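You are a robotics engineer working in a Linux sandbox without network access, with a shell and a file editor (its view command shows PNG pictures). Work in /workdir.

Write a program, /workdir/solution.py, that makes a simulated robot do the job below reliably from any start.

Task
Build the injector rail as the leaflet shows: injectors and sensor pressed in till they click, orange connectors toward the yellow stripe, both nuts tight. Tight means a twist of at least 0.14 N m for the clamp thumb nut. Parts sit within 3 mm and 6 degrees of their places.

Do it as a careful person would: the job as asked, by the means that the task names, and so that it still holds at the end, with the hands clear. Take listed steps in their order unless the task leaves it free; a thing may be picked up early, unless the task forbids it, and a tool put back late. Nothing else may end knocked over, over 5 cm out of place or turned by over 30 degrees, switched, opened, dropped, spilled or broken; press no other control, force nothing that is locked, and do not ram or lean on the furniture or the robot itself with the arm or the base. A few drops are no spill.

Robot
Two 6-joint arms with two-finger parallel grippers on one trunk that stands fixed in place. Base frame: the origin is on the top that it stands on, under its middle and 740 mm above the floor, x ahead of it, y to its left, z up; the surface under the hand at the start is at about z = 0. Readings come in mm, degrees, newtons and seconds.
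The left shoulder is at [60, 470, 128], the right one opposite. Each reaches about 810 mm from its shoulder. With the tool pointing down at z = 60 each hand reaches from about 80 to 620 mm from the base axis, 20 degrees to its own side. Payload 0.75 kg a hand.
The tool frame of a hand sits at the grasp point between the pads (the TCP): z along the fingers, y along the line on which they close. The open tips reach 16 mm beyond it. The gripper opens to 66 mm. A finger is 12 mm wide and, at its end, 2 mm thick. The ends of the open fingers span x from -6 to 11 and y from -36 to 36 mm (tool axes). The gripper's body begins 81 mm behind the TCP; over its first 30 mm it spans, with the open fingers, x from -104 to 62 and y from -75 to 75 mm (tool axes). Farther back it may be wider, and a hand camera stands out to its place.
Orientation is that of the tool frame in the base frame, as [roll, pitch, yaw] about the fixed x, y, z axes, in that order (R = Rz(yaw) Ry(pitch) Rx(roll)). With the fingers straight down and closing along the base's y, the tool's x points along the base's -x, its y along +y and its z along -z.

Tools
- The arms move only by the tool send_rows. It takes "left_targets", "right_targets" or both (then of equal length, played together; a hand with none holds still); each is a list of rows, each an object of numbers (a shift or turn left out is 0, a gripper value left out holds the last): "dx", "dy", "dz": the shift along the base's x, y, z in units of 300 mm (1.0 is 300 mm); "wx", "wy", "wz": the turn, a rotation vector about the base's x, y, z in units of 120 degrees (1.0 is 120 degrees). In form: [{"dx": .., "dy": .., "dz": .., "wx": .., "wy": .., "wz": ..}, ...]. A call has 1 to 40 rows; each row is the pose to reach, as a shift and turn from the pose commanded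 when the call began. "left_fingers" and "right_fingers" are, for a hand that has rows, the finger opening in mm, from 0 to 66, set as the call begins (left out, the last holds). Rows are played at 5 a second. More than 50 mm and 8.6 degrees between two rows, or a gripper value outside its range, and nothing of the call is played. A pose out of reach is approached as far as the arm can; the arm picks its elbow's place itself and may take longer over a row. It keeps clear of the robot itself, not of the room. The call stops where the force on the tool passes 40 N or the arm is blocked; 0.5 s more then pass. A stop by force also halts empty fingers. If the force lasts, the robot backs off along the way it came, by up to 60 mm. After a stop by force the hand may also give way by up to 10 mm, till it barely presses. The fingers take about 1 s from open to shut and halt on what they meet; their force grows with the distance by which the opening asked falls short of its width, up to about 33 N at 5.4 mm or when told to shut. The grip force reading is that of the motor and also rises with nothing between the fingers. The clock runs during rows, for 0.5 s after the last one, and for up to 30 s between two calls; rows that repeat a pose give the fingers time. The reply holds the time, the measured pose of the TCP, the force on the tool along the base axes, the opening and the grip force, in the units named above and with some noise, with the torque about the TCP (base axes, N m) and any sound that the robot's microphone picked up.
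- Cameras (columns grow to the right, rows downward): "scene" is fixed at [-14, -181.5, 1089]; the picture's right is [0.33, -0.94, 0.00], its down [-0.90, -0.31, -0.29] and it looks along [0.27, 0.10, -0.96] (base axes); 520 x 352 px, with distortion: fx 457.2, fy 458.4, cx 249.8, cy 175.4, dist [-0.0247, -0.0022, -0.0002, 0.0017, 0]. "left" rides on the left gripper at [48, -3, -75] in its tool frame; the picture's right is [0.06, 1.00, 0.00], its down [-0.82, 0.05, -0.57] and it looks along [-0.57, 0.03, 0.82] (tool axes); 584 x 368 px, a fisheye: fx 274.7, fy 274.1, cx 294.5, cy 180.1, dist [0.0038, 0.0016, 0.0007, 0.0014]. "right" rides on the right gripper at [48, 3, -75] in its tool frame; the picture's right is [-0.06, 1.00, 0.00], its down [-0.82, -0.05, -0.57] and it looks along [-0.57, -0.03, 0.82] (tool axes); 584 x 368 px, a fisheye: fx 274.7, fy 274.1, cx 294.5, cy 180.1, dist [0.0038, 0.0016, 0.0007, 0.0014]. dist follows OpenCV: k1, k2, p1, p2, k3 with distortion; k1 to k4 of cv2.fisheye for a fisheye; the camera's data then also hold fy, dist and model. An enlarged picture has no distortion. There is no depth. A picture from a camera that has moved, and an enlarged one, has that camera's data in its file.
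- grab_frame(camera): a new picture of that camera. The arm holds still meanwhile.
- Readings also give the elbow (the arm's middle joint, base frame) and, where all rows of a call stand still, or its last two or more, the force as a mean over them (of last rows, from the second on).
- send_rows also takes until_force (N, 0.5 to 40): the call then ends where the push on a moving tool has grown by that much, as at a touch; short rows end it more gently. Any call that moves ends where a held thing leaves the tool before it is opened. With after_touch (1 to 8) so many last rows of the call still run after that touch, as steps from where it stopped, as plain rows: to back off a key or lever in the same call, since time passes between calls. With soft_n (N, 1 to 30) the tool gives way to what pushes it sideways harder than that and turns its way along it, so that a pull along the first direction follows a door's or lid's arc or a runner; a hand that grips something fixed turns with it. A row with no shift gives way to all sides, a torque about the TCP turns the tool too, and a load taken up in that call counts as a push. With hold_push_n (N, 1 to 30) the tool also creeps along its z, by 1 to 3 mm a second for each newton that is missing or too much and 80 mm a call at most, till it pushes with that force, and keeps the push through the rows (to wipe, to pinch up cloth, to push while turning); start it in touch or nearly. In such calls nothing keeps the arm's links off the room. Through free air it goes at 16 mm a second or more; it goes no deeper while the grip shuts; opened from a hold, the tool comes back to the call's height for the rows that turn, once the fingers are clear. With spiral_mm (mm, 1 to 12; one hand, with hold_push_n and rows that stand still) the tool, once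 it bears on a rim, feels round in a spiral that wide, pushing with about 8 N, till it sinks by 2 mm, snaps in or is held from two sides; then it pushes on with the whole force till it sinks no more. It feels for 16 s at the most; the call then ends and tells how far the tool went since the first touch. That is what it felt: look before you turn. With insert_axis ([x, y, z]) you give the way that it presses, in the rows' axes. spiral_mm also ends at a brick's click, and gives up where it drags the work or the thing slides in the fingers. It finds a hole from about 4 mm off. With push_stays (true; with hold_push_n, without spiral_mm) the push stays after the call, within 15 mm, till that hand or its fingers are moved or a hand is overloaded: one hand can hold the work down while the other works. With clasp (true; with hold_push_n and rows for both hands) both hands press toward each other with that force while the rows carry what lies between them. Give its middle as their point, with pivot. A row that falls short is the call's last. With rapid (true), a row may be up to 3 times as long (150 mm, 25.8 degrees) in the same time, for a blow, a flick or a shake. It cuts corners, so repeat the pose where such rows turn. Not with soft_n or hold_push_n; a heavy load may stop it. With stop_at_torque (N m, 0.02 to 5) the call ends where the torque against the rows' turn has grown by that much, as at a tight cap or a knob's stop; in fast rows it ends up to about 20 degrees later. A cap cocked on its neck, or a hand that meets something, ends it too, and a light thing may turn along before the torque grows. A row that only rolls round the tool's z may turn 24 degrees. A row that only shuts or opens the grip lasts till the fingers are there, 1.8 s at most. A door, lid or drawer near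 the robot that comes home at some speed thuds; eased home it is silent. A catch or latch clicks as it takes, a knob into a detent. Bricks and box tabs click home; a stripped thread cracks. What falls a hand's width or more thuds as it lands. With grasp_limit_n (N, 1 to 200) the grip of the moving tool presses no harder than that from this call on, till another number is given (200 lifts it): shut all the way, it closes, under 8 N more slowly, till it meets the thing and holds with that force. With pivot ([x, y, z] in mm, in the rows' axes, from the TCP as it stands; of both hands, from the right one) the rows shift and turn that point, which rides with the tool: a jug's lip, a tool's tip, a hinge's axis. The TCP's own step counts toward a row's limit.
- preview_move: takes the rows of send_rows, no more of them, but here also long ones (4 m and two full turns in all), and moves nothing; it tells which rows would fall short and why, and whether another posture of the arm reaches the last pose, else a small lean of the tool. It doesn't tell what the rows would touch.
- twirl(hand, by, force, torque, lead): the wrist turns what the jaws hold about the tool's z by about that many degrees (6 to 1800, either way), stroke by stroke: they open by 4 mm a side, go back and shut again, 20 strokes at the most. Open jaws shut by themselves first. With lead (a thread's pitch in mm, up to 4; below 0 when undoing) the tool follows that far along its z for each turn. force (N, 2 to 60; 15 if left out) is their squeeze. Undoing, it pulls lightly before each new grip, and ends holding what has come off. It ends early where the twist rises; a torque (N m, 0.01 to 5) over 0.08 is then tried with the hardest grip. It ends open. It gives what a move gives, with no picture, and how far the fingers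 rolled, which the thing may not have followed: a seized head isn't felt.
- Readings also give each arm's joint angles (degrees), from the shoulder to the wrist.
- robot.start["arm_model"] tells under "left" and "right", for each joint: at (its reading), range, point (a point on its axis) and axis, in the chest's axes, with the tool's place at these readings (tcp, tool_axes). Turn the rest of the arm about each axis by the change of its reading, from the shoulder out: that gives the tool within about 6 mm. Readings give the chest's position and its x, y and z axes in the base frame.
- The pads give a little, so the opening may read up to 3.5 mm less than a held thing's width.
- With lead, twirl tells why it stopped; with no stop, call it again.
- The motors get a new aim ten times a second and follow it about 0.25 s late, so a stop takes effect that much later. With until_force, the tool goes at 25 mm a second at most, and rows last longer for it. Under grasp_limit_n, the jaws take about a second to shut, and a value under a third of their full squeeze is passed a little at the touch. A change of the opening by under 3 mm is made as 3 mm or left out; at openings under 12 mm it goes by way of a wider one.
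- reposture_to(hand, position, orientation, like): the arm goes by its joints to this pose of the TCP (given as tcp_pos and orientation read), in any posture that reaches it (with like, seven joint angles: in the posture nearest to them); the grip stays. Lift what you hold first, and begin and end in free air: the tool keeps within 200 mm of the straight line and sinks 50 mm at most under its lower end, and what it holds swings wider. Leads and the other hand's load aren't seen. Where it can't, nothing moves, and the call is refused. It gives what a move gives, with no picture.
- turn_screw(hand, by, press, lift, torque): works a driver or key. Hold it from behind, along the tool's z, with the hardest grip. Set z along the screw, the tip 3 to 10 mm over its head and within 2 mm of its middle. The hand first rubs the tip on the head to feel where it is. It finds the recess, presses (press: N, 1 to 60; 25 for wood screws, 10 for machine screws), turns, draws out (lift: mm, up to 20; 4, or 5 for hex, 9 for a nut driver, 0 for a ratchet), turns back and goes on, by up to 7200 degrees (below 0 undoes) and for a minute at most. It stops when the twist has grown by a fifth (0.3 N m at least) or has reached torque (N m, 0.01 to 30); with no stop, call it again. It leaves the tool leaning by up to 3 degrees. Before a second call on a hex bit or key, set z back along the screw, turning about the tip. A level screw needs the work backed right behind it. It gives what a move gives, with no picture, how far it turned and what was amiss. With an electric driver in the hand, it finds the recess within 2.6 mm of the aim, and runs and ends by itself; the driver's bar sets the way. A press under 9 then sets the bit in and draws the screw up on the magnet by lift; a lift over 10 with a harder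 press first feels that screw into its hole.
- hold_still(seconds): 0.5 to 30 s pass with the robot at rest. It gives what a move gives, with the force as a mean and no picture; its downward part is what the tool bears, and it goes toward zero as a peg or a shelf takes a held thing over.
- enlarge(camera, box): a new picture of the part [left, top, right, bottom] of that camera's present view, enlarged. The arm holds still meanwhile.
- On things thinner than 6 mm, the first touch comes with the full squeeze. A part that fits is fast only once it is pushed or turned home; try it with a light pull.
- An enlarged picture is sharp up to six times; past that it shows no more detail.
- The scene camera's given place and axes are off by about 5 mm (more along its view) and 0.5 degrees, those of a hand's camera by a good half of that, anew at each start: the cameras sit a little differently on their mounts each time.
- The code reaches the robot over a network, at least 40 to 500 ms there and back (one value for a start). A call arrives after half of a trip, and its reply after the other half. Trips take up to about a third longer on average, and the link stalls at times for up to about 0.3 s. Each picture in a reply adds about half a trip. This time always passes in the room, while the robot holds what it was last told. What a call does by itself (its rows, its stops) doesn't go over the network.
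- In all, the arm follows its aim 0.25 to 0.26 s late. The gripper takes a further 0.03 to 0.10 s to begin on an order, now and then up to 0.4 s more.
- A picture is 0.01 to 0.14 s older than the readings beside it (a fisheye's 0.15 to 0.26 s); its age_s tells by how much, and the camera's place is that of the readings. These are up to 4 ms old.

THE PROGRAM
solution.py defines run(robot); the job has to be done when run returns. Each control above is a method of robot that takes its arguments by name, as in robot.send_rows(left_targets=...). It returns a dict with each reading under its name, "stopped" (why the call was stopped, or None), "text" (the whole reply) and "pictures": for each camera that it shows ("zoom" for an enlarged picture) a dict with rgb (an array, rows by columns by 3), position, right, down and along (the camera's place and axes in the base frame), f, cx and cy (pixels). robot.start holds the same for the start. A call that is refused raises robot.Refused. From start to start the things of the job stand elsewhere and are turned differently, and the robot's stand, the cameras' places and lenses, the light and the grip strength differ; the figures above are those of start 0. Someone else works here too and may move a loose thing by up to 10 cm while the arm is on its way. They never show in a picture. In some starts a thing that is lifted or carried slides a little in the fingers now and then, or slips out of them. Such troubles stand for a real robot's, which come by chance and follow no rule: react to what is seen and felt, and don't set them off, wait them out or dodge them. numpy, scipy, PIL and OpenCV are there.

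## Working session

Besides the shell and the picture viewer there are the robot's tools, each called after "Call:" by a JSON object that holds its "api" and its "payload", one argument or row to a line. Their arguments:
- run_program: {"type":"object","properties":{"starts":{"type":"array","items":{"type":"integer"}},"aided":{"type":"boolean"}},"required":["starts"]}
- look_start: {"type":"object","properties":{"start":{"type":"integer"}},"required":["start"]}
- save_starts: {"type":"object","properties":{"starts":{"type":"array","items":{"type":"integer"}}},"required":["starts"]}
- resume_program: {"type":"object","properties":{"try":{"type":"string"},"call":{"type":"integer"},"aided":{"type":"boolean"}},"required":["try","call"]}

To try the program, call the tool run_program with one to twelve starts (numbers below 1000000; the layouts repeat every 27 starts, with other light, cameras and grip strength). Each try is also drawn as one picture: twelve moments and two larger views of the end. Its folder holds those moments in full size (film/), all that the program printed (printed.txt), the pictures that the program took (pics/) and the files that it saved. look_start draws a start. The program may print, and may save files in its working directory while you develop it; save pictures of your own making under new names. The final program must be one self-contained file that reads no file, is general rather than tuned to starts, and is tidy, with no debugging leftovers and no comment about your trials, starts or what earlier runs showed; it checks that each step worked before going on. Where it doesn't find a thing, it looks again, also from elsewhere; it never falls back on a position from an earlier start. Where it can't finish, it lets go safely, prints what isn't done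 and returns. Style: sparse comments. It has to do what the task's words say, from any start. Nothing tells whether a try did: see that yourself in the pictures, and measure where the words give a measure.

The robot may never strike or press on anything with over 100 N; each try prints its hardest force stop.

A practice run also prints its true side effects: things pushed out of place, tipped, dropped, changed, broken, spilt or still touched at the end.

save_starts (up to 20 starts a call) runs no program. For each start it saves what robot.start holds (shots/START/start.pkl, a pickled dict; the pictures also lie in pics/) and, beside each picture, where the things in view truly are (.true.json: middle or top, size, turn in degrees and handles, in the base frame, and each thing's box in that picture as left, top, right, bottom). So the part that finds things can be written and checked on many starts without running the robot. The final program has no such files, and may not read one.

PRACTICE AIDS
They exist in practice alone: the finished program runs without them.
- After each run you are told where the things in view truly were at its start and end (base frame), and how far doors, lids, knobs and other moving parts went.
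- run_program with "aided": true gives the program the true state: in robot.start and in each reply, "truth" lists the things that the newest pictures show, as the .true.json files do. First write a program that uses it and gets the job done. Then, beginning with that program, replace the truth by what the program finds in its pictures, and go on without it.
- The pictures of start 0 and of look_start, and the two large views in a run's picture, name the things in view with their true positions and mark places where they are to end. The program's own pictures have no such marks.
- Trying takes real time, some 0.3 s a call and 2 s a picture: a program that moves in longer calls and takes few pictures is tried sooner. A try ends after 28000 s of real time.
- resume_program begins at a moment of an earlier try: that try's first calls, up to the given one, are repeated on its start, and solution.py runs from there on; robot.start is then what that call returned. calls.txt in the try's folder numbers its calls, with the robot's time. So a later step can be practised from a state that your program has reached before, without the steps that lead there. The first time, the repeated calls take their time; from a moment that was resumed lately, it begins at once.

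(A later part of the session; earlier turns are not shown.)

Call:
{"api": "run_program", "payload": {
  "starts": [145,146,147,148,149,150,151,152,153,154,155,156],
  "aided": false
}}

```text
start 145: the program ran to its end; ended at 1772 s after 892 calls; force stops 0; side effects: none; picture: runs/075_start145/film.png
truly, at the start (base frame, mm): injector rail body middle [268.0, -274.0, 45.0], turned -176.0 degrees; injector seal middle [187.0, 1.0, 6.0], turned -70.0 degrees; injector seal middle [83.0, 149.0, 6.0], turned 40.0 degrees; injector seal middle [237.0, -72.0, 6.0], turned 76.0 degrees; injector seal middle [422.0, 235.0, 6.0], turned 174.0 degrees; clamp bar middle [534.0, -449.0, 4.0], turned 110.0 degrees; gas injector middle [335.0, 58.0, 10.0], turned -84.0 degrees; gas injector middle [166.0, 274.0, 10.0], turned -155.0 degrees; gas injector middle [320.0, -61.0, 10.0], turned 167.0 degrees; gas injector middle [483.0, 374.0, 10.0], turned -21.0 degrees; clamp thumb nut middle [401.0, -487.0, 8.0], turned -167.0 degrees; clamp thumb nut middle [266.0, -445.0, 8.0], turned -53.0 degrees; pressure sensor middle [272.0, -180.0, 11.0], turned 11.0 degrees; injector block middle [315.0, 200.0, 16.0], turned -90.0 degrees; leaflet middle [578.0, -13.0, 133.0], turned -92.0 degrees; sensor block middle [360.0, -410.0, 10.0], turned -90.0 degrees
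truly, at the end (base frame, mm): injector rail body middle [267.0, -285.0, 45.0], turned -176.0 degrees; injector seal middle [299.0, -283.0, 35.0], turned 60.0 degrees; injector seal middle [259.0, -286.0, 35.0], turned 31.0 degrees; injector seal middle [339.0, -280.0, 35.0], turned -69.0 degrees; injector seal middle [219.0, -288.0, 35.0], turned -75.0 degrees; clamp bar middle [278.0, -285.0, 78.0], turned 3.0 degrees; gas injector middle [339.0, -273.0, 53.0], turned -177.0 degrees; gas injector middle [219.0, -281.0, 53.0], turned -177.0 degrees; gas injector middle [299.0, -276.0, 53.0], turned -176.0 degrees; gas injector middle [259.0, -278.0, 53.0], turned -177.0 degrees; clamp thumb nut middle [373.0, -278.0, 90.0], turned 8.0 degrees; clamp thumb nut middle [185.0, -290.0, 90.0], turned 145.0 degrees; pressure sensor middle [151.0, -292.0, 43.0], turned 125.0 degrees; sensor block middle [360.0, -410.0, 10.0], turned -90.0 degrees; injector block middle [315.0, 200.0, 16.0], turned -90.0 degrees

start 146: the program ran to its end; ended at 1630 s after 890 calls; force stops 0; side effects: none; picture: runs/075_start146/film.png
truly, at the start (base frame, mm): injector rail body middle [198.0, -71.0, 45.0], turned -58.0 degrees; injector seal middle [263.0, 107.0, 6.0], turned 86.0 degrees; injector seal middle [345.0, 64.0, 6.0], turned -165.0 degrees; injector seal middle [137.0, 348.0, 6.0], turned -85.0 degrees; injector seal middle [339.0, -132.0, 6.0], turned -128.0 degrees; clamp bar middle [396.0, -442.0, 4.0], turned -11.0 degrees; gas injector middle [144.0, 216.0, 10.0], turned -142.0 degrees; gas injector middle [304.0, 384.0, 10.0], turned 111.0 degrees; gas injector middle [192.0, 313.0, 10.0], turned 165.0 degrees; gas injector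 middle [415.0, 90.0, 10.0], turned -166.0 degrees; clamp thumb nut middle [235.0, -273.0, 8.0], turned 120.0 degrees; clamp thumb nut middle [307.0, -284.0, 8.0], turned 77.0 degrees; pressure sensor middle [453.0, -289.0, 11.0], turned 118.0 degrees; injector block middle [294.0, 254.0, 16.0], turned -95.0 degrees; leaflet middle [591.0, -19.0, 133.0], turned -99.0 degrees; sensor block middle [360.0, -360.0, 10.0], turned -90.0 degrees
truly, at the end (base frame, mm): injector rail body middle [192.0, -78.0, 45.0], turned -59.0 degrees; injector seal middle [196.0, -84.0, 35.0], turned 100.0 degrees; injector seal middle [175.0, -50.0, 35.0], turned -80.0 degrees; injector seal middle [217.0, -118.0, 35.0], turned 48.0 degrees; injector seal middle [155.0, -15.0, 35.0], turned 164.0 degrees; clamp bar middle [186.0, -66.0, 78.0], turned -59.0 degrees; gas injector middle [211.0, -122.0, 53.0], turned -59.0 degrees; gas injector middle [148.0, -19.0, 53.0], turned -59.0 degrees; gas injector middle [190.0, -88.0, 53.0], turned -58.0 degrees; gas injector middle [169.0, -53.0, 53.0], turned -59.0 degrees; clamp thumb nut middle [137.0, 14.0, 90.0], turned 58.0 degrees; clamp thumb nut middle [234.0, -147.0, 90.0], turned -111.0 degrees; pressure sensor middle [252.0, -176.0, 43.0], turned -89.0 degrees; sensor block middle [360.0, -360.0, 10.0], turned -90.0 degrees; injector block middle [294.0, 254.0, 16.0], turned -95.0 degrees

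start 147: the program ran to its end; ended at 1851 s after 993 calls; force stops 0; side effects: none; picture: runs/075_start147/film.png
truly, at the start (base frame, mm): injector rail body middle [148.0, -110.0, 45.0], turned -91.0 degrees; injector seal middle [266.0, 7.0, 6.0], turned -166.0 degrees; injector seal middle [374.0, -41.0, 6.0], turned -61.0 degrees; injector seal middle [274.0, -62.0, 6.0], turned -105.0 degrees; injector seal middle [494.0, 100.0, 6.0], turned 131.0 degrees; clamp bar middle [231.0, -596.0, 4.0], turned -96.0 degrees; gas injector middle [160.0, 128.0, 10.0], turned -87.0 degrees; gas injector middle [369.0, 96.0, 10.0], turned 180.0 degrees; gas injector middle [493.0, 238.0, 10.0], turned 65.0 degrees; gas injector middle [275.0, 305.0, 10.0], turned -105.0 degrees; clamp thumb nut middle [292.0, -439.0, 8.0], turned 43.0 degrees; clamp thumb nut middle [259.0, -254.0, 8.0], turned 146.0 degrees; pressure sensor middle [326.0, -142.0, 11.0], turned -94.0 degrees; leaflet middle [526.0, -198.0, 133.0], turned -93.0 degrees; injector block middle [315.0, 150.0, 16.0], turned -90.0 degrees; sensor block middle [360.0, -460.0, 10.0], turned -90.0 degrees
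truly, at the end (base frame, mm): injector rail body middle [143.0, -115.0, 45.0], turned -91.0 degrees; injector seal middle [143.0, -123.0, 35.0], turned -102.0 degrees; injector seal middle [144.0, -42.0, 35.0], turned -37.0 degrees; injector seal middle [143.0, -83.0, 35.0], turned 112.0 degrees; injector seal middle [142.0, -163.0, 35.0], turned -38.0 degrees; clamp bar middle [143.0, -104.0, 78.0], turned 89.0 degrees; gas injector middle [137.0, -42.0, 53.0], turned -91.0 degrees; gas injector middle [136.0, -123.0, 53.0], turned -91.0 degrees; gas injector middle [135.0, -162.0, 53.0], turned -91.0 degrees; gas injector middle [136.0, -82.0, 53.0], turned -91.0 degrees; clamp thumb nut middle [142.0, -197.0, 90.0], turned 22.0 degrees; clamp thumb nut middle [144.0, -9.0, 90.0], turned -25.0 degrees; pressure sensor middle [141.0, -231.0, 43.0], turned -33.0 degrees; sensor block middle [360.0, -460.0, 10.0], turned -90.0 degrees; injector block middle [314.0, 150.0, 16.0], turned -90.0 degrees; leaflet middle [526.0, -198.0, 133.0], turned -93.0 degrees

start 148: the program ran to its end; ended at 1797 s after 1003 calls; force stops 0; side effects: none; picture: runs/075_start148/film.png
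truly, at the start (base frame, mm): injector rail body middle [245.0, -86.0, 45.0], turned 179.0 degrees; injector seal middle [161.0, 269.0, 6.0], turned -63.0 degrees; injector seal middle [244.0, 312.0, 6.0], turned 157.0 degrees; injector seal middle [73.0, 37.0, 6.0], turned 2.0 degrees; injector seal middle [377.0, 11.0, 6.0], turned 147.0 degrees; clamp bar middle [229.0, -446.0, 4.0], turned 128.0 degrees; gas injector middle [255.0, 141.0, 10.0], turned -127.0 degrees; gas injector middle [42.0, 141.0, 10.0], turned 0.0 degrees; gas injector middle [184.0, 33.0, 10.0], turned -32.0 degrees; gas injector middle [274.0, 450.0, 10.0], turned -100.0 degrees; clamp thumb nut middle [142.0, -211.0, 8.0], turned -89.0 degrees; clamp thumb nut middle [179.0, -284.0, 8.0], turned 6.0 degrees; pressure sensor middle [320.0, -210.0, 11.0], turned -11.0 degrees; leaflet middle [550.0, 9.0, 133.0], turned -93.0 degrees; injector block middle [315.0, 250.0, 16.0], turned -90.0 degrees; sensor block middle [360.0, -360.0, 10.0], turned -90.0 degrees
truly, at the end (base frame, mm): injector rail body middle [244.0, -97.0, 45.0], turned 178.0 degrees; injector seal middle [196.0, -94.0, 35.0], turned -115.0 degrees; injector seal middle [236.0, -96.0, 35.0], turned -86.0 degrees; injector seal middle [276.0, -98.0, 35.0], turned -45.0 degrees; injector seal middle [316.0, -100.0, 35.0], turned 21.0 degrees; clamp bar middle [255.0, -98.0, 78.0], turned -2.0 degrees; gas injector middle [276.0, -91.0, 53.0], turned 178.0 degrees; gas injector middle [236.0, -89.0, 53.0], turned 178.0 degrees; gas injector middle [316.0, -93.0, 53.0], turned 178.0 degrees; gas injector middle [197.0, -88.0, 53.0], turned 176.0 degrees; clamp thumb nut middle [350.0, -101.0, 90.0], turned -70.0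 degrees; clamp thumb nut middle [162.0, -94.0, 90.0], turned -125.0 degrees; pressure sensor middle [128.0, -92.0, 43.0], turned -154.0 degrees; sensor block middle [360.0, -360.0, 10.0], turned -90.0 degrees; injector block middle [315.0, 250.0, 16.0], turned -90.0 degrees

start 149: the program ran to its end; ended at 2105 s after 1156 calls; force stops 0; side effects: none; picture: runs/075_start149/film.png
truly, at the start (base frame, mm): injector rail body middle [245.0, -118.0, 45.0], turned 91.0 degrees; injector seal middle [173.0, 306.0, 6.0], turned 44.0 degrees; injector seal middle [323.0, 445.0, 6.0], turned 19.0 degrees; injector seal middle [234.0, 382.0, 6.0], turned -117.0 degrees; injector seal middle [311.0, 89.0, 6.0], turned 177.0 degrees; clamp bar middle [74.0, -212.0, 4.0], turned -78.0 degrees; gas injector middle [95.0, 290.0, 10.0], turned 15.0 degrees; gas injector middle [85.0, -8.0, 10.0], turned -169.0 degrees; gas injector middle [203.0, 209.0, 10.0], turned -4.0 degrees; gas injector middle [67.0, 110.0, 10.0], turned 121.0 degrees; clamp thumb nut middle [216.0, 69.0, 8.0], turned -133.0 degrees; clamp thumb nut middle [212.0, -343.0, 8.0], turned -142.0 degrees; pressure sensor middle [133.0, -283.0, 11.0], turned -93.0 degrees; injector block middle [265.0, 250.0, 16.0], turned -90.0 degrees; leaflet middle [520.0, 48.0, 133.0], turned -110.0 degrees; sensor block middle [310.0, -360.0, 10.0], turned -90.0 degrees
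truly, at the end (base frame, mm): injector rail body middle [236.0, -121.0, 45.0], turned 91.0 degrees; injector seal middle [236.0, -114.0, 35.0], turned -39.0 degrees; injector seal middle [235.0, -74.0, 35.0], turned 70.0 degrees; injector seal middle [237.0, -153.0, 35.0], turned -21.0 degrees; clamp bar middle [236.0, -134.0, 78.0], turned 91.0 degrees; gas injector middle [243.0, -113.0, 53.0], turned 91.0 degrees; gas injector middle [242.0, -73.0, 53.0], turned 92.0 degrees; gas injector middle [244.0, -153.0, 53.0], turned 92.0 degrees; gas injector middle [245.0, -193.0, 53.0], turned 91.0 degrees; clamp thumb nut middle [239.0, -227.0, 90.0], turned -165.0 degrees; clamp thumb nut middle [234.0, -39.0, 90.0], turned -5.0 degrees; pressure sensor middle [234.0, -5.0, 43.0], turned 164.0 degrees; sensor block middle [310.0, -360.0, 10.0], turned -90.0 degrees; injector block middle [265.0, 250.0, 16.0], turned -90.0 degrees; hose clip middle [610.0, 470.0, 6.0], turned -90.0 degrees

start 150: the program ran to its end; ended at 1992 s after 1080 calls; force stops 0; side effects: none; picture: runs/075_start150/film.png
truly, at the start (base frame, mm): injector rail body middle [280.0, -42.0, 45.0], turned -90.0 degrees; injector seal middle [89.0, 207.0, 6.0], turned 158.0 degrees; injector seal middle [400.0, 319.0, 6.0], turned 29.0 degrees; injector seal middle [194.0, 39.0, 6.0], turned 57.0 degrees; injector seal middle [379.0, 84.0, 6.0], turned -118.0 degrees; clamp bar middle [236.0, -240.0, 4.0], turned -5.0 degrees; gas injector middle [221.0, 241.0, 10.0], turned 170.0 degrees; gas injector middle [375.0, -25.0, 10.0], turned -164.0 degrees; gas injector middle [476.0, 249.0, 10.0], turned -163.0 degrees; gas injector middle [177.0, -76.0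, 10.0], turned -24.0 degrees; clamp thumb nut middle [466.0, -371.0, 8.0], turned 101.0 degrees; clamp thumb nut middle [174.0, -148.0, 8.0], turned -41.0 degrees; pressure sensor middle [87.0, -228.0, 11.0], turned 112.0 degrees; injector block middle [315.0, 250.0, 16.0], turned -90.0 degrees; leaflet middle [529.0, -125.0, 133.0], turned -88.0 degrees; sensor block middle [360.0, -360.0, 10.0], turned -90.0 degrees
truly, at the end (base frame, mm): injector rail body middle [276.0, -42.0, 45.0], turned -90.0 degrees; injector seal middle [276.0, 31.0, 35.0], turned -102.0 degrees; injector seal middle [275.0, -89.0, 35.0], turned 33.0 degrees; injector seal middle [276.0, -9.0, 35.0], turned 68.0 degrees; clamp bar middle [276.0, -29.0, 78.0], turned -90.0 degrees; gas injector middle [270.0, -9.0, 53.0], turned -91.0 degrees; gas injector middle [269.0, -89.0, 53.0], turned -90.0 degrees; gas injector middle [270.0, 31.0, 53.0], turned -90.0 degrees; gas injector middle [269.0, -49.0, 53.0], turned -91.0 degrees; clamp thumb nut middle [276.0, -123.0, 90.0], turned 3.0 degrees; clamp thumb nut middle [277.0, 65.0, 90.0], turned 170.0 degrees; pressure sensor middle [275.0, -157.0, 43.0], turned -89.0 degrees; sensor block middle [360.0, -360.0, 10.0], turned -90.0 degrees; injector block middle [315.0, 250.0, 16.0], turned -90.0 degrees

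start 151: the program ran to its end; ended at 1972 s after 1010 calls; force stops 0; side effects: none; picture: runs/075_start151/film.png
truly, at the start (base frame, mm): injector rail body middle [282.0, -62.0, 45.0], turned -89.0 degrees; injector seal middle [424.0, 248.0, 6.0], turned -60.0 degrees; injector seal middle [88.0, 353.0, 6.0], turned -138.0 degrees; injector seal middle [112.0, 135.0, 6.0], turned 45.0 degrees; injector seal middle [131.0, 35.0, 6.0], turned -155.0 degrees; clamp bar middle [157.0, -348.0, 4.0], turned 173.0 degrees; gas injector middle [254.0, 184.0, 10.0], turned -33.0 degrees; gas injector middle [308.0, 164.0, 44.0], turned -71.0 degrees; gas injector middle [108.0, 214.0, 10.0], turned 115.0 degrees; gas injector middle [131.0, -102.0, 10.0], turned 105.0 degrees; clamp thumb nut middle [365.0, -41.0, 8.0], turned 92.0 degrees; clamp thumb nut middle [355.0, -441.0, 8.0], turned 97.0 degrees; pressure sensor middle [310.0, -279.0, 11.0], turned 66.0 degrees; sensor block middle [360.0, -360.0, 10.0], turned -90.0 degrees; leaflet middle [549.0, -42.0, 133.0], turned -79.0 degrees; injector block middle [326.0, 273.0, 16.0], turned -96.0 degrees
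truly, at the end (base frame, mm): injector rail body middle [280.0, -63.0, 45.0], turned -90.0 degrees; injector seal middle [280.0, -110.0, 35.0], turned -44.0 degrees; clamp bar middle [280.0, -51.0, 78.0], turned 90.0 degrees; gas injector middle [273.0, -70.0, 53.0], turned -90.0 degrees; gas injector middle [273.0, -110.0, 53.0], turned -89.0 degrees; gas injector middle [273.0, -30.0, 53.0], turned -90.0 degrees; gas injector middle [273.0, 10.0, 53.0], turned -89.0 degrees; clamp thumb nut middle [279.0, 44.0, 90.0], turned -149.0 degrees; clamp thumb nut middle [280.0, -144.0, 90.0], turned -19.0 degrees; pressure sensor middle [281.0, -178.0, 43.0], turned -152.0 degrees; sensor block middle [360.0, -360.0, 10.0], turned -90.0 degrees; injector block middle [326.0, 273.0, 16.0], turned -96.0 degrees

start 152: the program ran to its end; ended at 1732 s after 936 calls; force stops 0; side effects: none; picture: runs/075_start152/film.png
truly, at the start (base frame, mm): injector rail body middle [323.0, -135.0, 45.0], turned 95.0 degrees; injector seal middle [232.0, -60.0, 6.0], turned 13.0 degrees; injector seal middle [461.0, 108.0, 6.0], turned -84.0 degrees; injector seal middle [183.0, -162.0, 6.0], turned 154.0 degrees; injector seal middle [123.0, 89.0, 6.0], turned -176.0 degrees; clamp bar middle [245.0, -456.0, 4.0], turned -79.0 degrees; gas injector middle [107.0, -32.0, 10.0], turned 174.0 degrees; gas injector middle [484.0, 210.0, 10.0], turned -106.0 degrees; gas injector middle [180.0, 185.0, 10.0], turned -173.0 degrees; gas injector middle [190.0, 306.0, 10.0], turned 43.0 degrees; clamp thumb nut middle [312.0, -557.0, 8.0], turned -133.0 degrees; clamp thumb nut middle [102.0, -200.0, 8.0], turned -176.0 degrees; pressure sensor middle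 [360.0, -364.0, 11.0], turned 146.0 degrees; injector block middle [315.0, 150.0, 16.0], turned -90.0 degrees; leaflet middle [550.0, -181.0, 133.0], turned -106.0 degrees; sensor block middle [360.0, -460.0, 10.0], turned -90.0 degrees
truly, at the end (base frame, mm): injector rail body middle [316.0, -137.0, 45.0], turned 95.0 degrees; injector seal middle [322.0, -209.0, 35.0], turned 82.0 degrees; injector seal middle [312.0, -89.0, 35.0], turned 75.0 degrees; injector seal middle [319.0, -169.0, 35.0], turned 163.0 degrees; injector seal middle [315.0, -129.0, 35.0], turned -177.0 degrees; clamp bar middle [317.0, -148.0, 78.0], turned 95.0 degrees; gas injector middle [326.0, -168.0, 53.0], turned 96.0 degrees; gas injector middle [329.0, -208.0, 53.0], turned 96.0 degrees; gas injector middle [322.0, -128.0, 53.0], turned 95.0 degrees; gas injector middle [319.0, -89.0, 53.0], turned 96.0 degrees; clamp thumb nut middle [309.0, -55.0, 90.0], turned 61.0 degrees; clamp thumb nut middle [325.0, -243.0, 90.0], turned 88.0 degrees; pressure sensor middle [306.0, -22.0, 43.0], turned 172.0 degrees; sensor block middle [360.0, -460.0, 10.0], turned -90.0 degrees; injector block middle [315.0, 150.0, 16.0], turned -90.0 degrees; leaflet middle [550.0, -181.0, 133.0], turned -106.0 degrees

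start 153: the program ran to its end; ended at 2643 s after 1159 calls; force stops 0; side effects: none; picture: runs/075_start153/film.png
truly, at the start (base frame, mm): injector rail body middle [120.0, -128.0, 45.0], turned -178.0 degrees; injector seal middle [360.0, 99.0, 6.0], turned -176.0 degrees; injector seal middle [81.0, 247.0, 6.0], turned -125.0 degrees; injector seal middle [249.0, 80.0, 6.0], turned 34.0 degrees; injector seal middle [163.0, 111.0, 6.0], turned 40.0 degrees; clamp bar middle [371.0, -245.0, 4.0], turned -7.0 degrees; gas injector middle [428.0, 259.0, 10.0], turned 18.0 degrees; gas injector middle [260.0, -19.0, 10.0], turned -117.0 degrees; gas injector middle [392.0, 46.0, 10.0], turned -98.0 degrees; gas injector middle [346.0, 402.0, 10.0], turned 93.0 degrees; clamp thumb nut middle [159.0, -334.0, 8.0], turned 57.0 degrees; clamp thumb nut middle [432.0, -130.0, 8.0], turned 112.0 degrees; pressure sensor middle [239.0, -346.0, 11.0], turned 30.0 degrees; injector block middle [315.0, 250.0, 16.0], turned -90.0 degrees; leaflet middle [586.0, 26.0, 133.0], turned -85.0 degrees; sensor block middle [360.0, -360.0, 10.0], turned -90.0 degrees
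truly, at the end (base frame, mm): injector rail body middle [120.0, -129.0, 45.0], turned -178.0 degrees; injector seal middle [72.0, -131.0, 35.0], turned 149.0 degrees; injector seal middle [112.0, -129.0, 35.0], turned 23.0 degrees; injector seal middle [192.0, -127.0, 35.0], turned -35.0 degrees; injector seal middle [152.0, -128.0, 35.0], turned -115.0 degrees; clamp bar middle [133.0, -130.0, 78.0], turned -178.0 degrees; gas injector middle [72.0, -124.0, 53.0], turned -177.0 degrees; gas injector middle [192.0, -120.0, 53.0], turned -179.0 degrees; gas injector middle [152.0, -121.0, 53.0], turned -178.0 degrees; gas injector middle [112.0, -123.0, 53.0], turned -177.0 degrees; clamp thumb nut middle [226.0, -125.0, 90.0], turned -75.0 degrees; clamp thumb nut middle [38.0, -133.0, 90.0], turned 36.0 degrees; pressure sensor middle [4.0, -134.0, 43.0], turned 179.0 degrees; sensor block middle [360.0, -360.0, 10.0], turned -90.0 degrees; injector block middle [315.0, 250.0, 16.0], turned -90.0 degrees

start 154: the program ran to its end; ended at 1704 s after 951 calls; force stops 0; side effects: none; picture: runs/075_start154/film.png
truly, at the start (base frame, mm): injector rail body middle [280.0, -92.0, 45.0], turned -90.0 degrees; injector seal middle [272.0, 352.0, 6.0], turned -174.0 degrees; injector seal middle [158.0, 81.0, 6.0], turned 87.0 degrees; injector seal middle [180.0, -78.0, 6.0], turned 25.0 degrees; injector seal middle [55.0, 69.0, 6.0], turned -89.0 degrees; clamp bar middle [405.0, -150.0, 4.0], turned -109.0 degrees; gas injector middle [400.0, 25.0, 10.0], turned -50.0 degrees; gas injector middle [479.0, 166.0, 10.0], turned 116.0 degrees; gas injector middle [43.0, 183.0, 10.0], turned 127.0 degrees; gas injector middle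 [132.0, -106.0, 10.0], turned -6.0 degrees; clamp thumb nut middle [236.0, -299.0, 8.0], turned -74.0 degrees; clamp thumb nut middle [284.0, -301.0, 8.0], turned 169.0 degrees; pressure sensor middle [462.0, -459.0, 11.0], turned 33.0 degrees; sensor block middle [360.0, -410.0, 10.0], turned -90.0 degrees; injector block middle [315.0, 200.0, 16.0], turned -90.0 degrees; leaflet middle [579.0, -121.0, 133.0], turned -91.0 degrees
truly, at the end (base frame, mm): injector rail body middle [276.0, -93.0, 45.0], turned -89.0 degrees; injector seal middle [277.0, -140.0, 35.0], turned 103.0 degrees; injector seal middle [276.0, -60.0, 35.0], turned 22.0 degrees; injector seal middle [275.0, -21.0, 35.0], turned 148.0 degrees; injector seal middle [276.0, -101.0, 35.0], turned -87.0 degrees; clamp bar middle [276.0, -80.0, 78.0], turned -89.0 degrees; gas injector middle [269.0, -101.0, 53.0], turned -89.0 degrees; gas injector middle [269.0, -61.0, 53.0], turned -89.0 degrees; gas injector middle [268.0, -21.0, 53.0], turned -90.0 degrees; gas injector middle [269.0, -141.0, 53.0], turned -90.0 degrees; clamp thumb nut middle [275.0, 13.0, 90.0], turned -20.0 degrees; clamp thumb nut middle [277.0, -174.0, 90.0], turned -1.0 degrees; pressure sensor middle [277.0, -208.0, 43.0], turned -95.0 degrees; sensor block middle [360.0, -410.0, 10.0], turned -90.0 degrees; injector block middle [315.0, 200.0, 16.0], turned -90.0 degrees

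start 155: the program ran to its end; ended at 1983 s after 926 calls; force stops 0; side effects: none; picture: runs/075_start155/film.png
truly, at the start (base frame, mm): injector rail body middle [270.0, -56.0, 45.0], turned -90.0 degrees; injector seal middle [23.0, 102.0, 6.0], turned 67.0 degrees; injector seal middle [158.0, 109.0, 6.0], turned 124.0 degrees; injector seal middle [373.0, 114.0, 6.0], turned 154.0 degrees; injector seal middle [382.0, -8.0, 6.0], turned -37.0 degrees; clamp bar middle [262.0, -334.0, 4.0], turned -103.0 degrees; gas injector middle [434.0, 241.0, 10.0], turned 58.0 degrees; gas injector middle [169.0, 280.0, 10.0], turned 153.0 degrees; gas injector middle [418.0, -123.0, 10.0], turned 11.0 degrees; gas injector middle [357.0, -127.0, 10.0], turned -66.0 degrees; clamp thumb nut middle [162.0, -95.0, 8.0], turned -133.0 degrees; pressure sensor middle [231.0, -459.0, 11.0], turned -173.0 degrees; injector block middle [315.0, 250.0, 16.0], turned -90.0 degrees; sensor block middle [360.0, -360.0, 10.0], turned -90.0 degrees; leaflet middle [574.0, -101.0, 133.0], turned -94.0 degrees
truly, at the end (base frame, mm): injector rail body middle [267.0, -57.0, 45.0], turned -91.0 degrees; injector seal middle [267.0, -65.0, 35.0], turned 177.0 degrees; injector seal middle [266.0, -105.0, 35.0], turned -55.0 degrees; injector seal middle [268.0, 15.0, 35.0], turned -73.0 degrees; injector seal middle [267.0, -25.0, 35.0], turned 154.0 degrees; clamp bar middle [267.0, -45.0, 78.0], turned -91.0 degrees; gas injector middle [261.0, -24.0, 53.0], turned -91.0 degrees; gas injector middle [261.0, 16.0, 53.0], turned -91.0 degrees; gas injector middle [259.0, -105.0, 53.0], turned -90.0 degrees; gas injector middle [260.0, -64.0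, 53.0], turned -91.0 degrees; clamp thumb nut middle [269.0, 49.0, 90.0], turned 159.0 degrees; clamp thumb nut middle [266.0, -139.0, 90.0], turned 101.0 degrees; pressure sensor middle [265.0, -173.0, 43.0], turned -77.0 degrees; sensor block middle [360.0, -360.0, 10.0], turned -90.0 degrees; injector block middle [315.0, 250.0, 16.0], turned -90.0 degrees

start 156: the program ran to its end; ended at 1867 s after 1018 calls; force stops 0; side effects: none; picture: runs/075_start156/film.png
truly, at the start (base frame, mm): injector rail body middle [296.0, 20.0, 45.0], turned 91.0 degrees; injector seal middle [191.0, 417.0, 6.0], turned -172.0 degrees; injector seal middle [94.0, 93.0, 6.0], turned -32.0 degrees; injector seal middle [140.0, 97.0, 6.0], turned 25.0 degrees; injector seal middle [366.0, -8.0, 6.0], turned -80.0 degrees; clamp bar middle [119.0, -298.0, 4.0], turned 144.0 degrees; gas injector middle [401.0, 397.0, 10.0], turned -22.0 degrees; gas injector middle [322.0, 524.0, 10.0], turned 139.0 degrees; gas injector middle [407.0, 307.0, 10.0], turned -20.0 degrees; gas injector middle [408.0, 158.0, 10.0], turned 116.0 degrees; clamp thumb nut middle [71.0, 30.0, 8.0], turned 104.0 degrees; clamp thumb nut middle [405.0, -56.0, 8.0], turned 16.0 degrees; pressure sensor middle [391.0, 66.0, 11.0], turned -137.0 degrees; injector block middle [315.0, 350.0, 16.0], turned -90.0 degrees; sensor block middle [360.0, -260.0, 10.0], turned -90.0 degrees; leaflet middle [557.0, 165.0, 133.0], turned -91.0 degrees
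truly, at the end (base frame, mm): injector rail body middle [290.0, 18.0, 45.0], turned 90.0 degrees; injector seal middle [290.0, 66.0, 35.0], turned 113.0 degrees; injector seal middle [290.0, -14.0, 35.0], turned -79.0 degrees; injector seal middle [290.0, 26.0, 35.0], turned -166.0 degrees; injector seal middle [290.0, -54.0, 35.0], turned -39.0 degrees; clamp bar middle [289.0, 7.0, 78.0], turned -90.0 degrees; gas injector middle [297.0, 26.0, 53.0], turned 90.0 degrees; gas injector middle [297.0, -54.0, 53.0], turned 90.0 degrees; gas injector middle [297.0, -14.0, 53.0], turned 90.0 degrees; gas injector middle [297.0, 66.0, 53.0], turned 91.0 degrees; clamp thumb nut middle [289.0, 100.0, 90.0], turned 47.0 degrees; clamp thumb nut middle [291.0, -88.0, 90.0], turned 127.0 degrees; pressure sensor middle [289.0, 134.0, 43.0], turned 44.0 degrees; injector block middle [315.0, 350.0, 16.0], turned -90.0 degrees; sensor block middle [360.0, -260.0, 10.0], turned -90.0 degrees; leaflet middle [557.0, 165.0, 133.0], turned -91.0 degrees
```

```bash
cd /workdir/runs; ls 075_start151; for d in 075_*; do echo "$d printed: $(wc -c < $d/printed.txt) $(head -c 300 $d/printed.txt)"; done; sed -n 1,12p 075_start151/calls.txt | cut -c1-400; tail -30 075_start151/calls.txt | cut -c1-300; ls 075_start151/film; ls 075_start151/pics | tail -5
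```

```text
calls.txt
film
film.png
pics
printed.txt
solution.py
075_start145 printed: 0 
075_start146 printed: 0 
075_start147 printed: 0 
075_start148 printed: 0 
075_start149 printed: 0 
075_start150 printed: 0 
075_start151 printed: 0 
075_start152 printed: 0 
075_start153 printed: 0 
075_start154 printed: 0 
075_start155 printed: 0 
075_start156 printed: 0 
1 4.3 s send_rows
2 7.2 s send_rows
3 7.4 s grab_frame
4 8.1 s enlarge
5 13.0 s send_rows
6 13.2 s grab_frame
7 13.7 s enlarge
8 16.6 s send_rows
9 16.8 s enlarge
10 21.8 s send_rows
11 22.1 s enlarge
12 26.1 s send_rows
981 1923.2 s send_rows
982 1923.4 s enlarge
983 1925.2 s send_rows
984 1926.7 s send_rows
985 1928.2 s send_rows
986 1929.7 s send_rows
987 1931.2 s send_rows
988 1932.7 s send_rows
989 1934.2 s send_rows
990 1935.8 s send_rows
991 1937.3 s send_rows
992 1938.8 s send_rows
993 1940.3 s send_rows
994 1941.8 s send_rows
995 1943.7 s send_rows
996 1945.4 s send_rows
997 1946.5 s send_rows
998 1947.8 s send_rows
999 1949.2 s send_rows
1000 1950.5 s send_rows
1001 1951.8 s send_rows
1002 1953.0 s send_rows
1003 1954.4 s send_rows
1004 1955.9 s send_rows
1005 1957.4 s send_rows
1006 1959.3 s send_rows
1007 1960.8 s send_rows
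1008 1962.5 s send_rows
1009 1970.5 s send_rows
1010 1972.3 s send_rows
00_0s.png
01_55s.png
02_114s.png
03_192s.png
04_303s.png
05_486s.png
06_673s.png
07_882s.png
08_1086s.png
09_1339s.png
10_1665s.png
11_1972s.png
978_zoom.png
988_zoom.json
988_zoom.png
997_zoom.json
997_zoom.png
```

View /workdir/runs/075_start151/film.png

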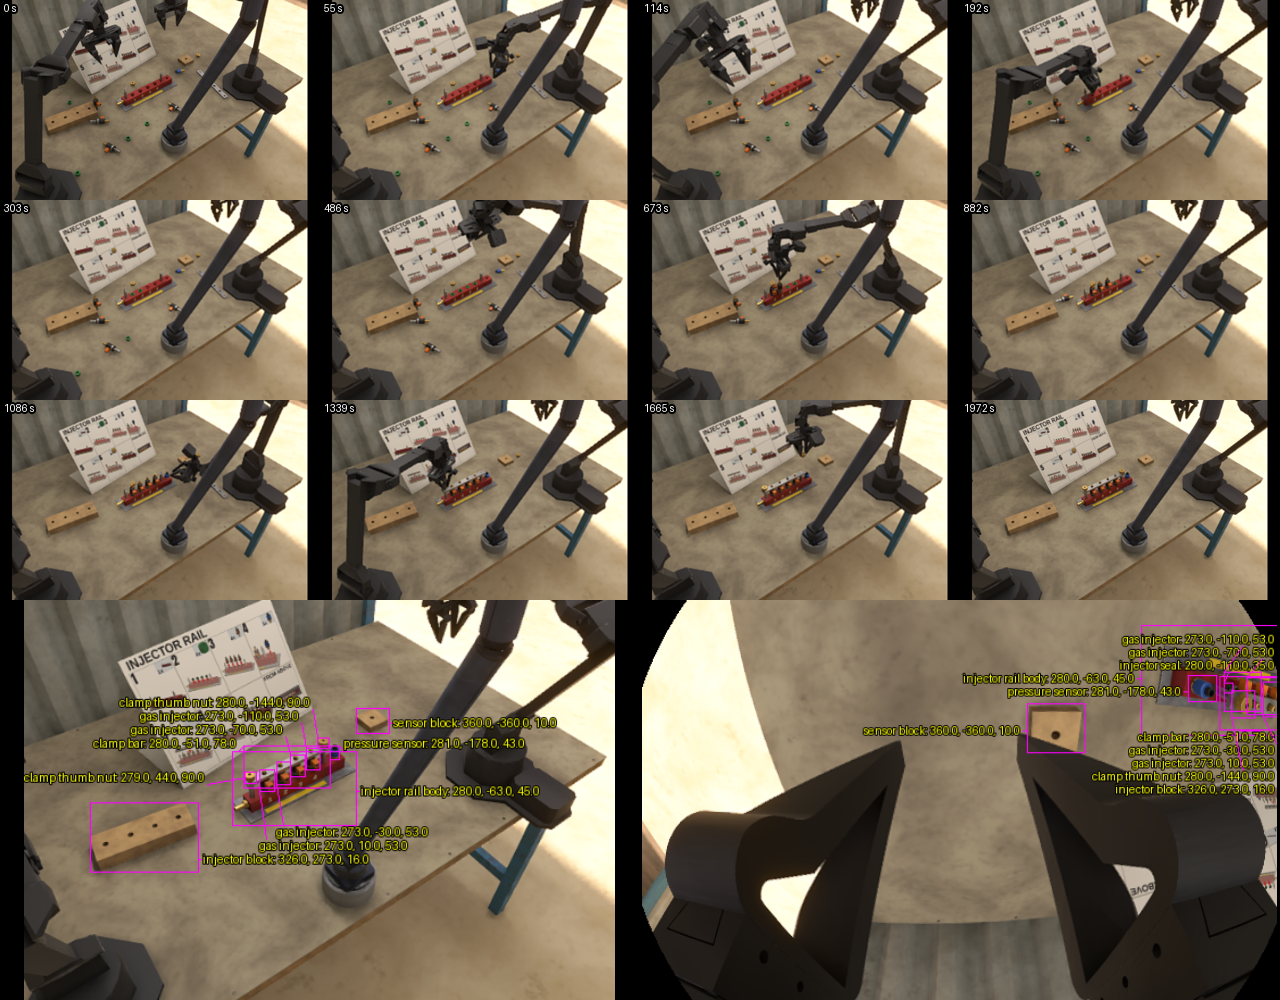

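```bash
cd /workdir/runs; python3 - <<'EOF'
import glob
for d in sorted(glob.glob('075_*')):
    L = [l.split() for l in open(d + '/calls.txt')]
    g = [(int(l[0]), float(l[1])) for l in L if l[3] == 'grab_frame']
    groups = []
    for n, t in g:
        if groups and n - groups[-1][-1][0] < 22: groups[-1].append((n, t))
        else: groups.append([(n, t)])
    print(d, [(x[0][0], int(x[0][1]), len(x)) for x in groups])
EOF
ls 075_start151/pics | head -20; ls 075_start151/pics | grep -c png; cat ../dev/sheet.py
```

```text
075_start145 [(3, 7, 15), (217, 401, 1)]
075_start146 [(3, 7, 13)]
075_start147 [(3, 7, 13), (438, 772, 1), (531, 967, 1)]
075_start148 [(3, 7, 15)]
075_start149 [(3, 7, 18)]
075_start150 [(3, 7, 13), (129, 229, 1), (194, 345, 1)]
075_start151 [(3, 7, 13), (437, 847, 1)]
075_start152 [(3, 7, 24)]
075_start153 [(3, 8, 19), (525, 1184, 1), (723, 1644, 2)]
075_start154 [(3, 6, 13)]
075_start155 [(3, 7, 13), (767, 1633, 6)]
075_start156 [(3, 7, 14)]
000_left.json
000_left.png
000_right.json
000_right.png
000_scene.json
000_scene.png
004_scene.json
004_scene.png
005_zoom.json
005_zoom.png
008_left.json
008_left.png
009_zoom.json
009_zoom.png
011_zoom.json
011_zoom.png
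014_zoom.json
014_zoom.png
016_zoom.json
016_zoom.png
238
import pickle, numpy as np, cv2, json
for g in range(3):
    ims=[]
    for s in range(g*9,g*9+9):
        st=pickle.load(open(f'shots/{s}/start.pkl','rb'))
        p=st['pictures']['scene']
        im=p['rgb'][:,:,::-1].copy()
        print(s,im.shape,p['position'],p['along'],p['f'],st['left_tcp_pos'],st['right_tcp_pos'],st['chest position'], st['pictures']['left']['rgb'].shape, st['pictures']['left']['f'])
        im=cv2.resize(im,(624,422))
        cv2.putText(im,str(s),(5,25),0,0.9,(0,255,255),2)
        ims.append(im)
    cv2.imwrite(f'view/sheet{g}.png',np.vstack([np.hstack(ims[i*3:i*3+3]) for i in range(3)]))
```

```bash
cd /workdir; cat > dev/around.py <<'EOF'
import sys, glob, os, cv2, numpy as np
def pics(d): return sorted(glob.glob(f'/workdir/runs/{d}/pics/*.png'), key=lambda f: int(os.path.basename(f).split('_')[0]))
def num(f): return int(os.path.basename(f).split('_')[0])
def tile(f, label, s=170):
    im = cv2.imread(f); im = cv2.resize(im, (s, s), interpolation=cv2.INTER_AREA)
    cv2.putText(im, label, (2, 12), 0, .42, (0, 255, 255), 1); return im
if __name__ == '__main__':
    rows = []
    for a in sys.argv[2:]:
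        st, n = a.split(':'); P = pics('075_start' + st)
        k = next(i for i, f in enumerate(P) if num(f) > int(n) and 'zoom' not in f)
        rows.append(np.hstack([tile(f, f'{st} {num(f)}') for f in P[k - 7:k + 2]]))
    cv2.imwrite(sys.argv[1], np.vstack(rows))
EOF
python3 dev/around.py view/a1.png 145:216 147:437 147:530 150:128 150:193 151:436 153:524 153:722 155:766
```

```text
(no output)
```

View /workdir/view/a1.png

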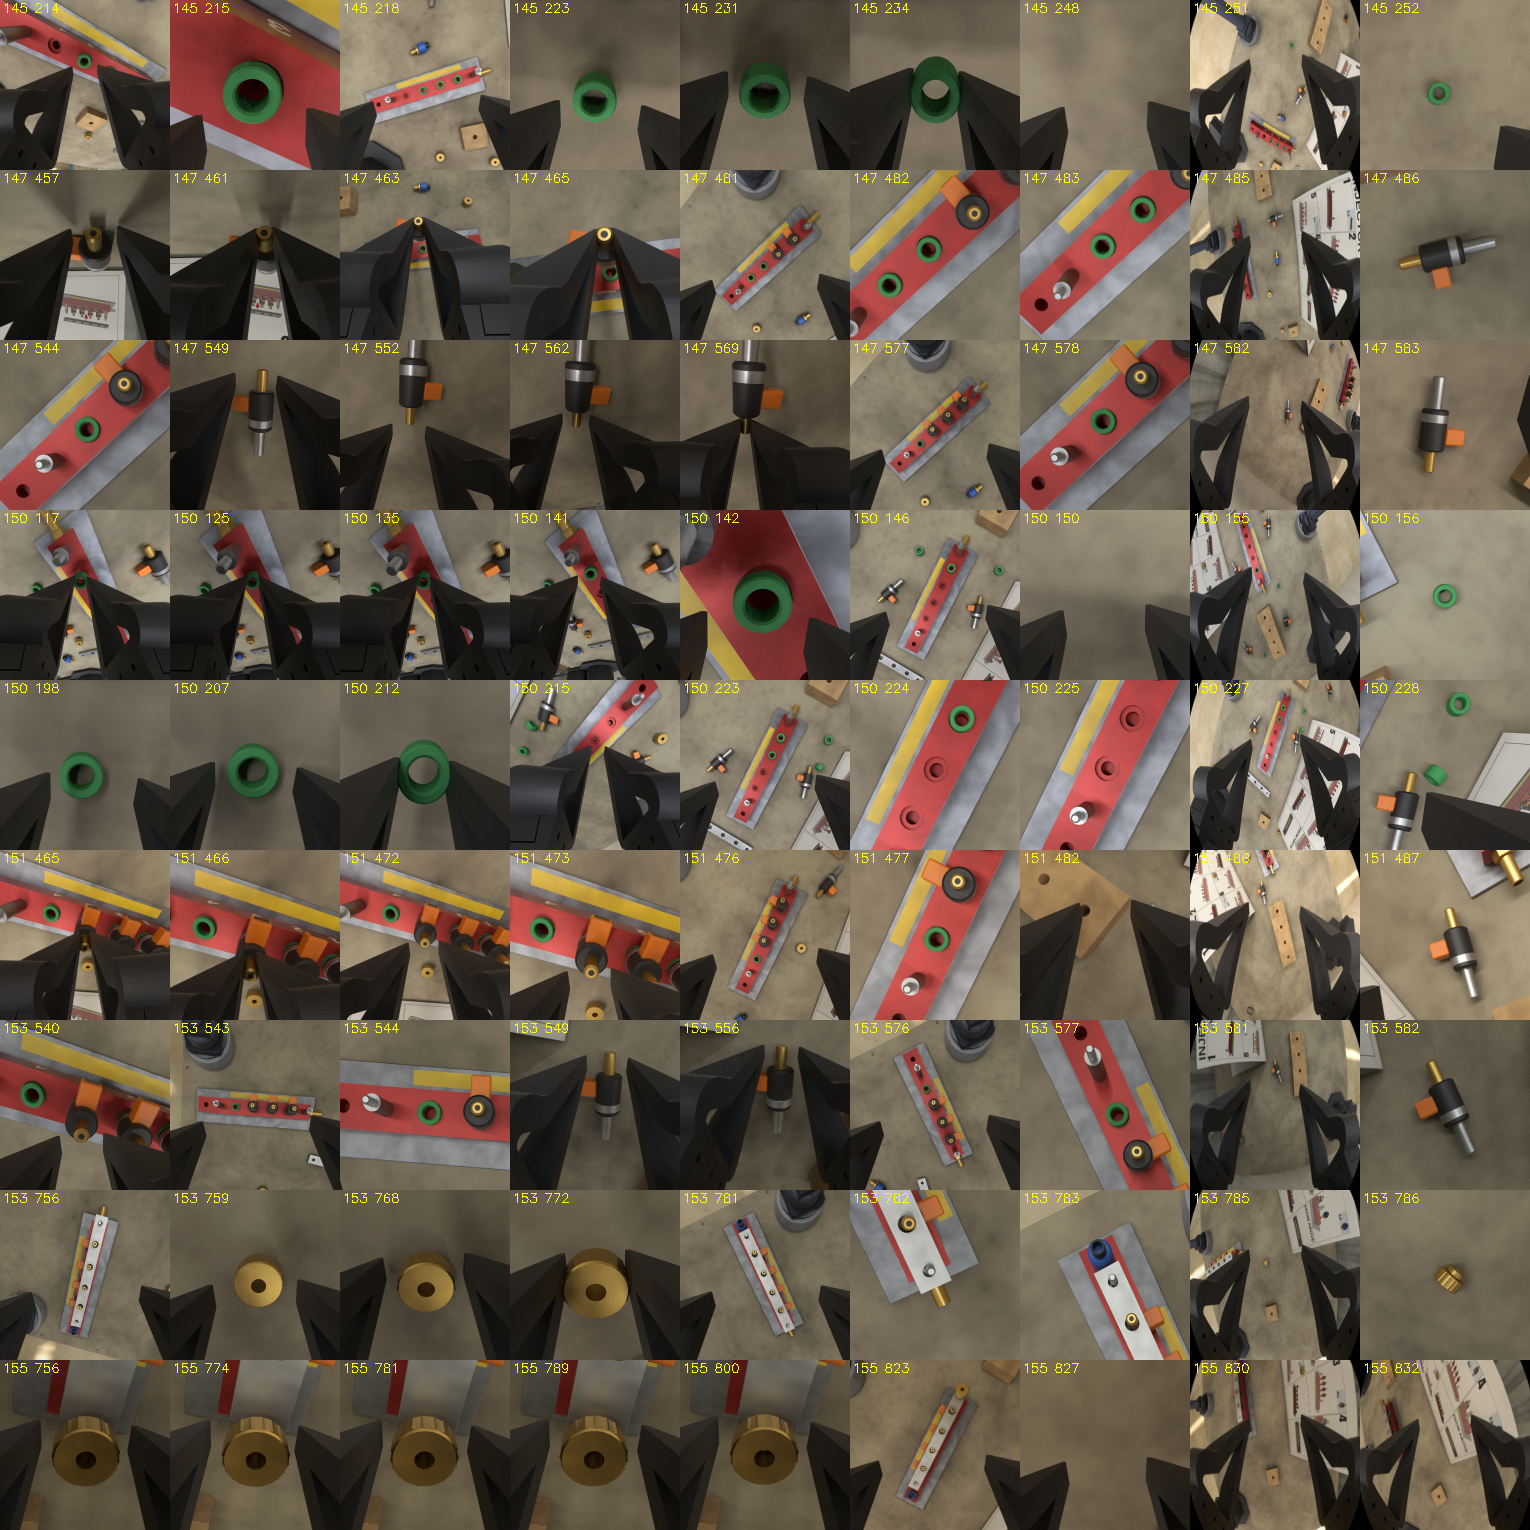

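```bash
cd /workdir; cat > dev/sealcheck.py <<'EOF'
import sys; sys.path.insert(0, '/workdir/dev')
from around import *
rows = []
for st in (149, 150, 151):
    P = [f for f in pics(f'075_start{st}') if 'zoom' in f]
    def greens(f):
        im = cv2.imread(f).astype(int); B, G, R = im.transpose(2, 0, 1)
        red = cv2.dilate(((R - G > 60) & (G - B < 20)).astype('u1'), np.ones((15, 15)))
        n, lab, stats, _ = cv2.connectedComponentsWithStats(((G - R > 25) & (G - B > 10)).astype('u1'))
        return sum(stats[k, 4] > 40 and red[lab == k].mean() > .5 for k in range(1, n))
    c = [greens(f) for f in P]
    k = next(i for i, n in enumerate(c) if n >= 4)
    rows.append(np.hstack([tile(f, f'{st} {num(f)}', 300) for f in P[k:k + 5]]))
cv2.imwrite('/workdir/view/a2.png', np.vstack(rows))
EOF
python3 dev/sealcheck.py; cmp solution.py runs/075_start151/solution.py && echo same; grep -il "force stop\|hardest" runs/075_*/* 2>/dev/null | head
```

```text
same
```

View /workdir/view/a2.png

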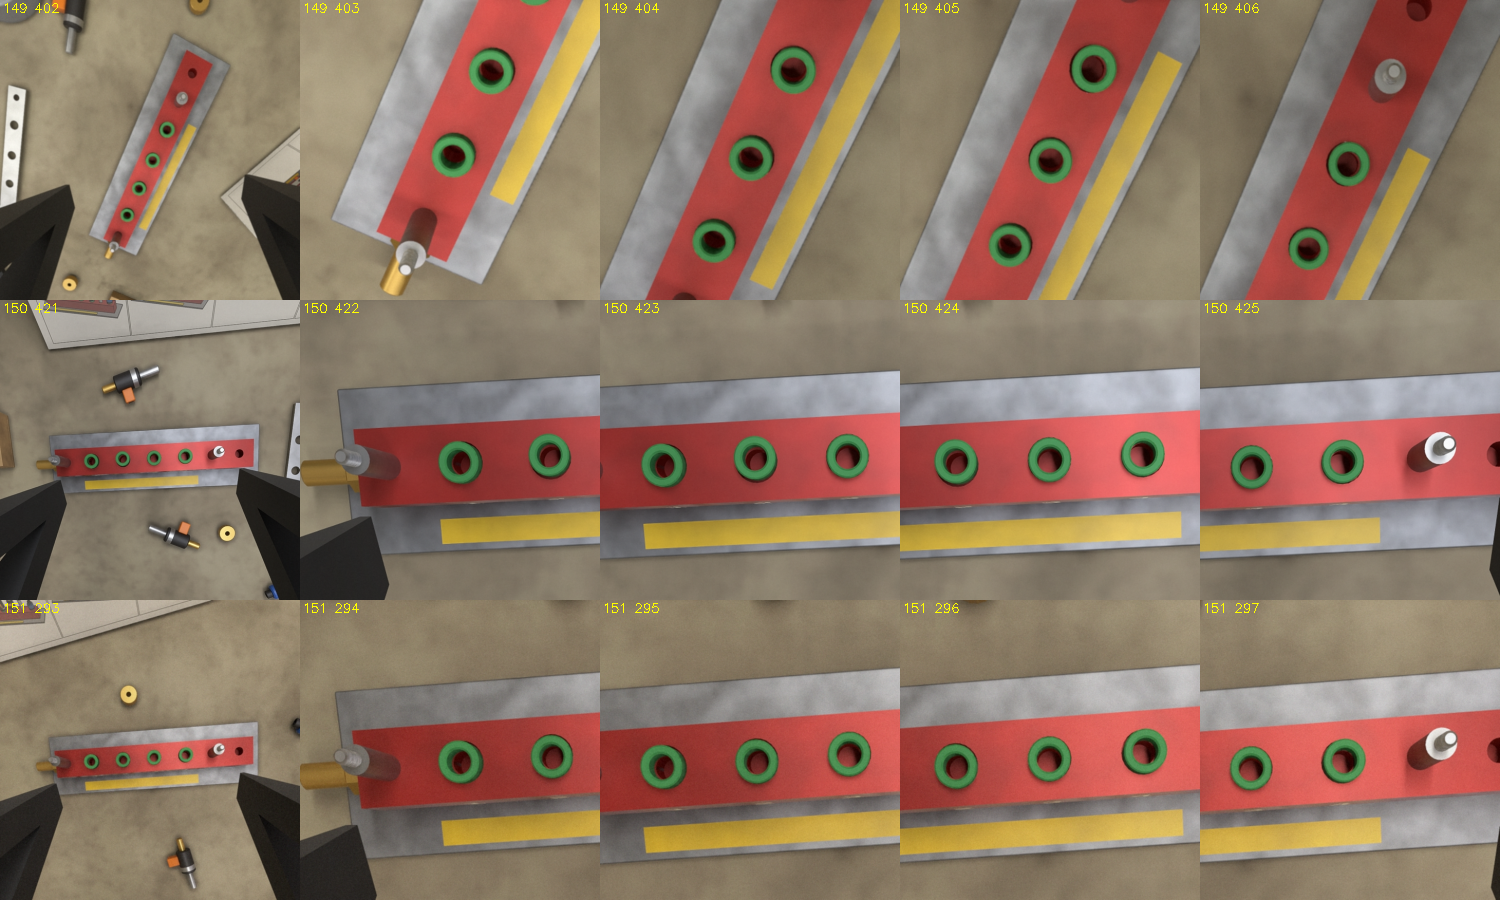

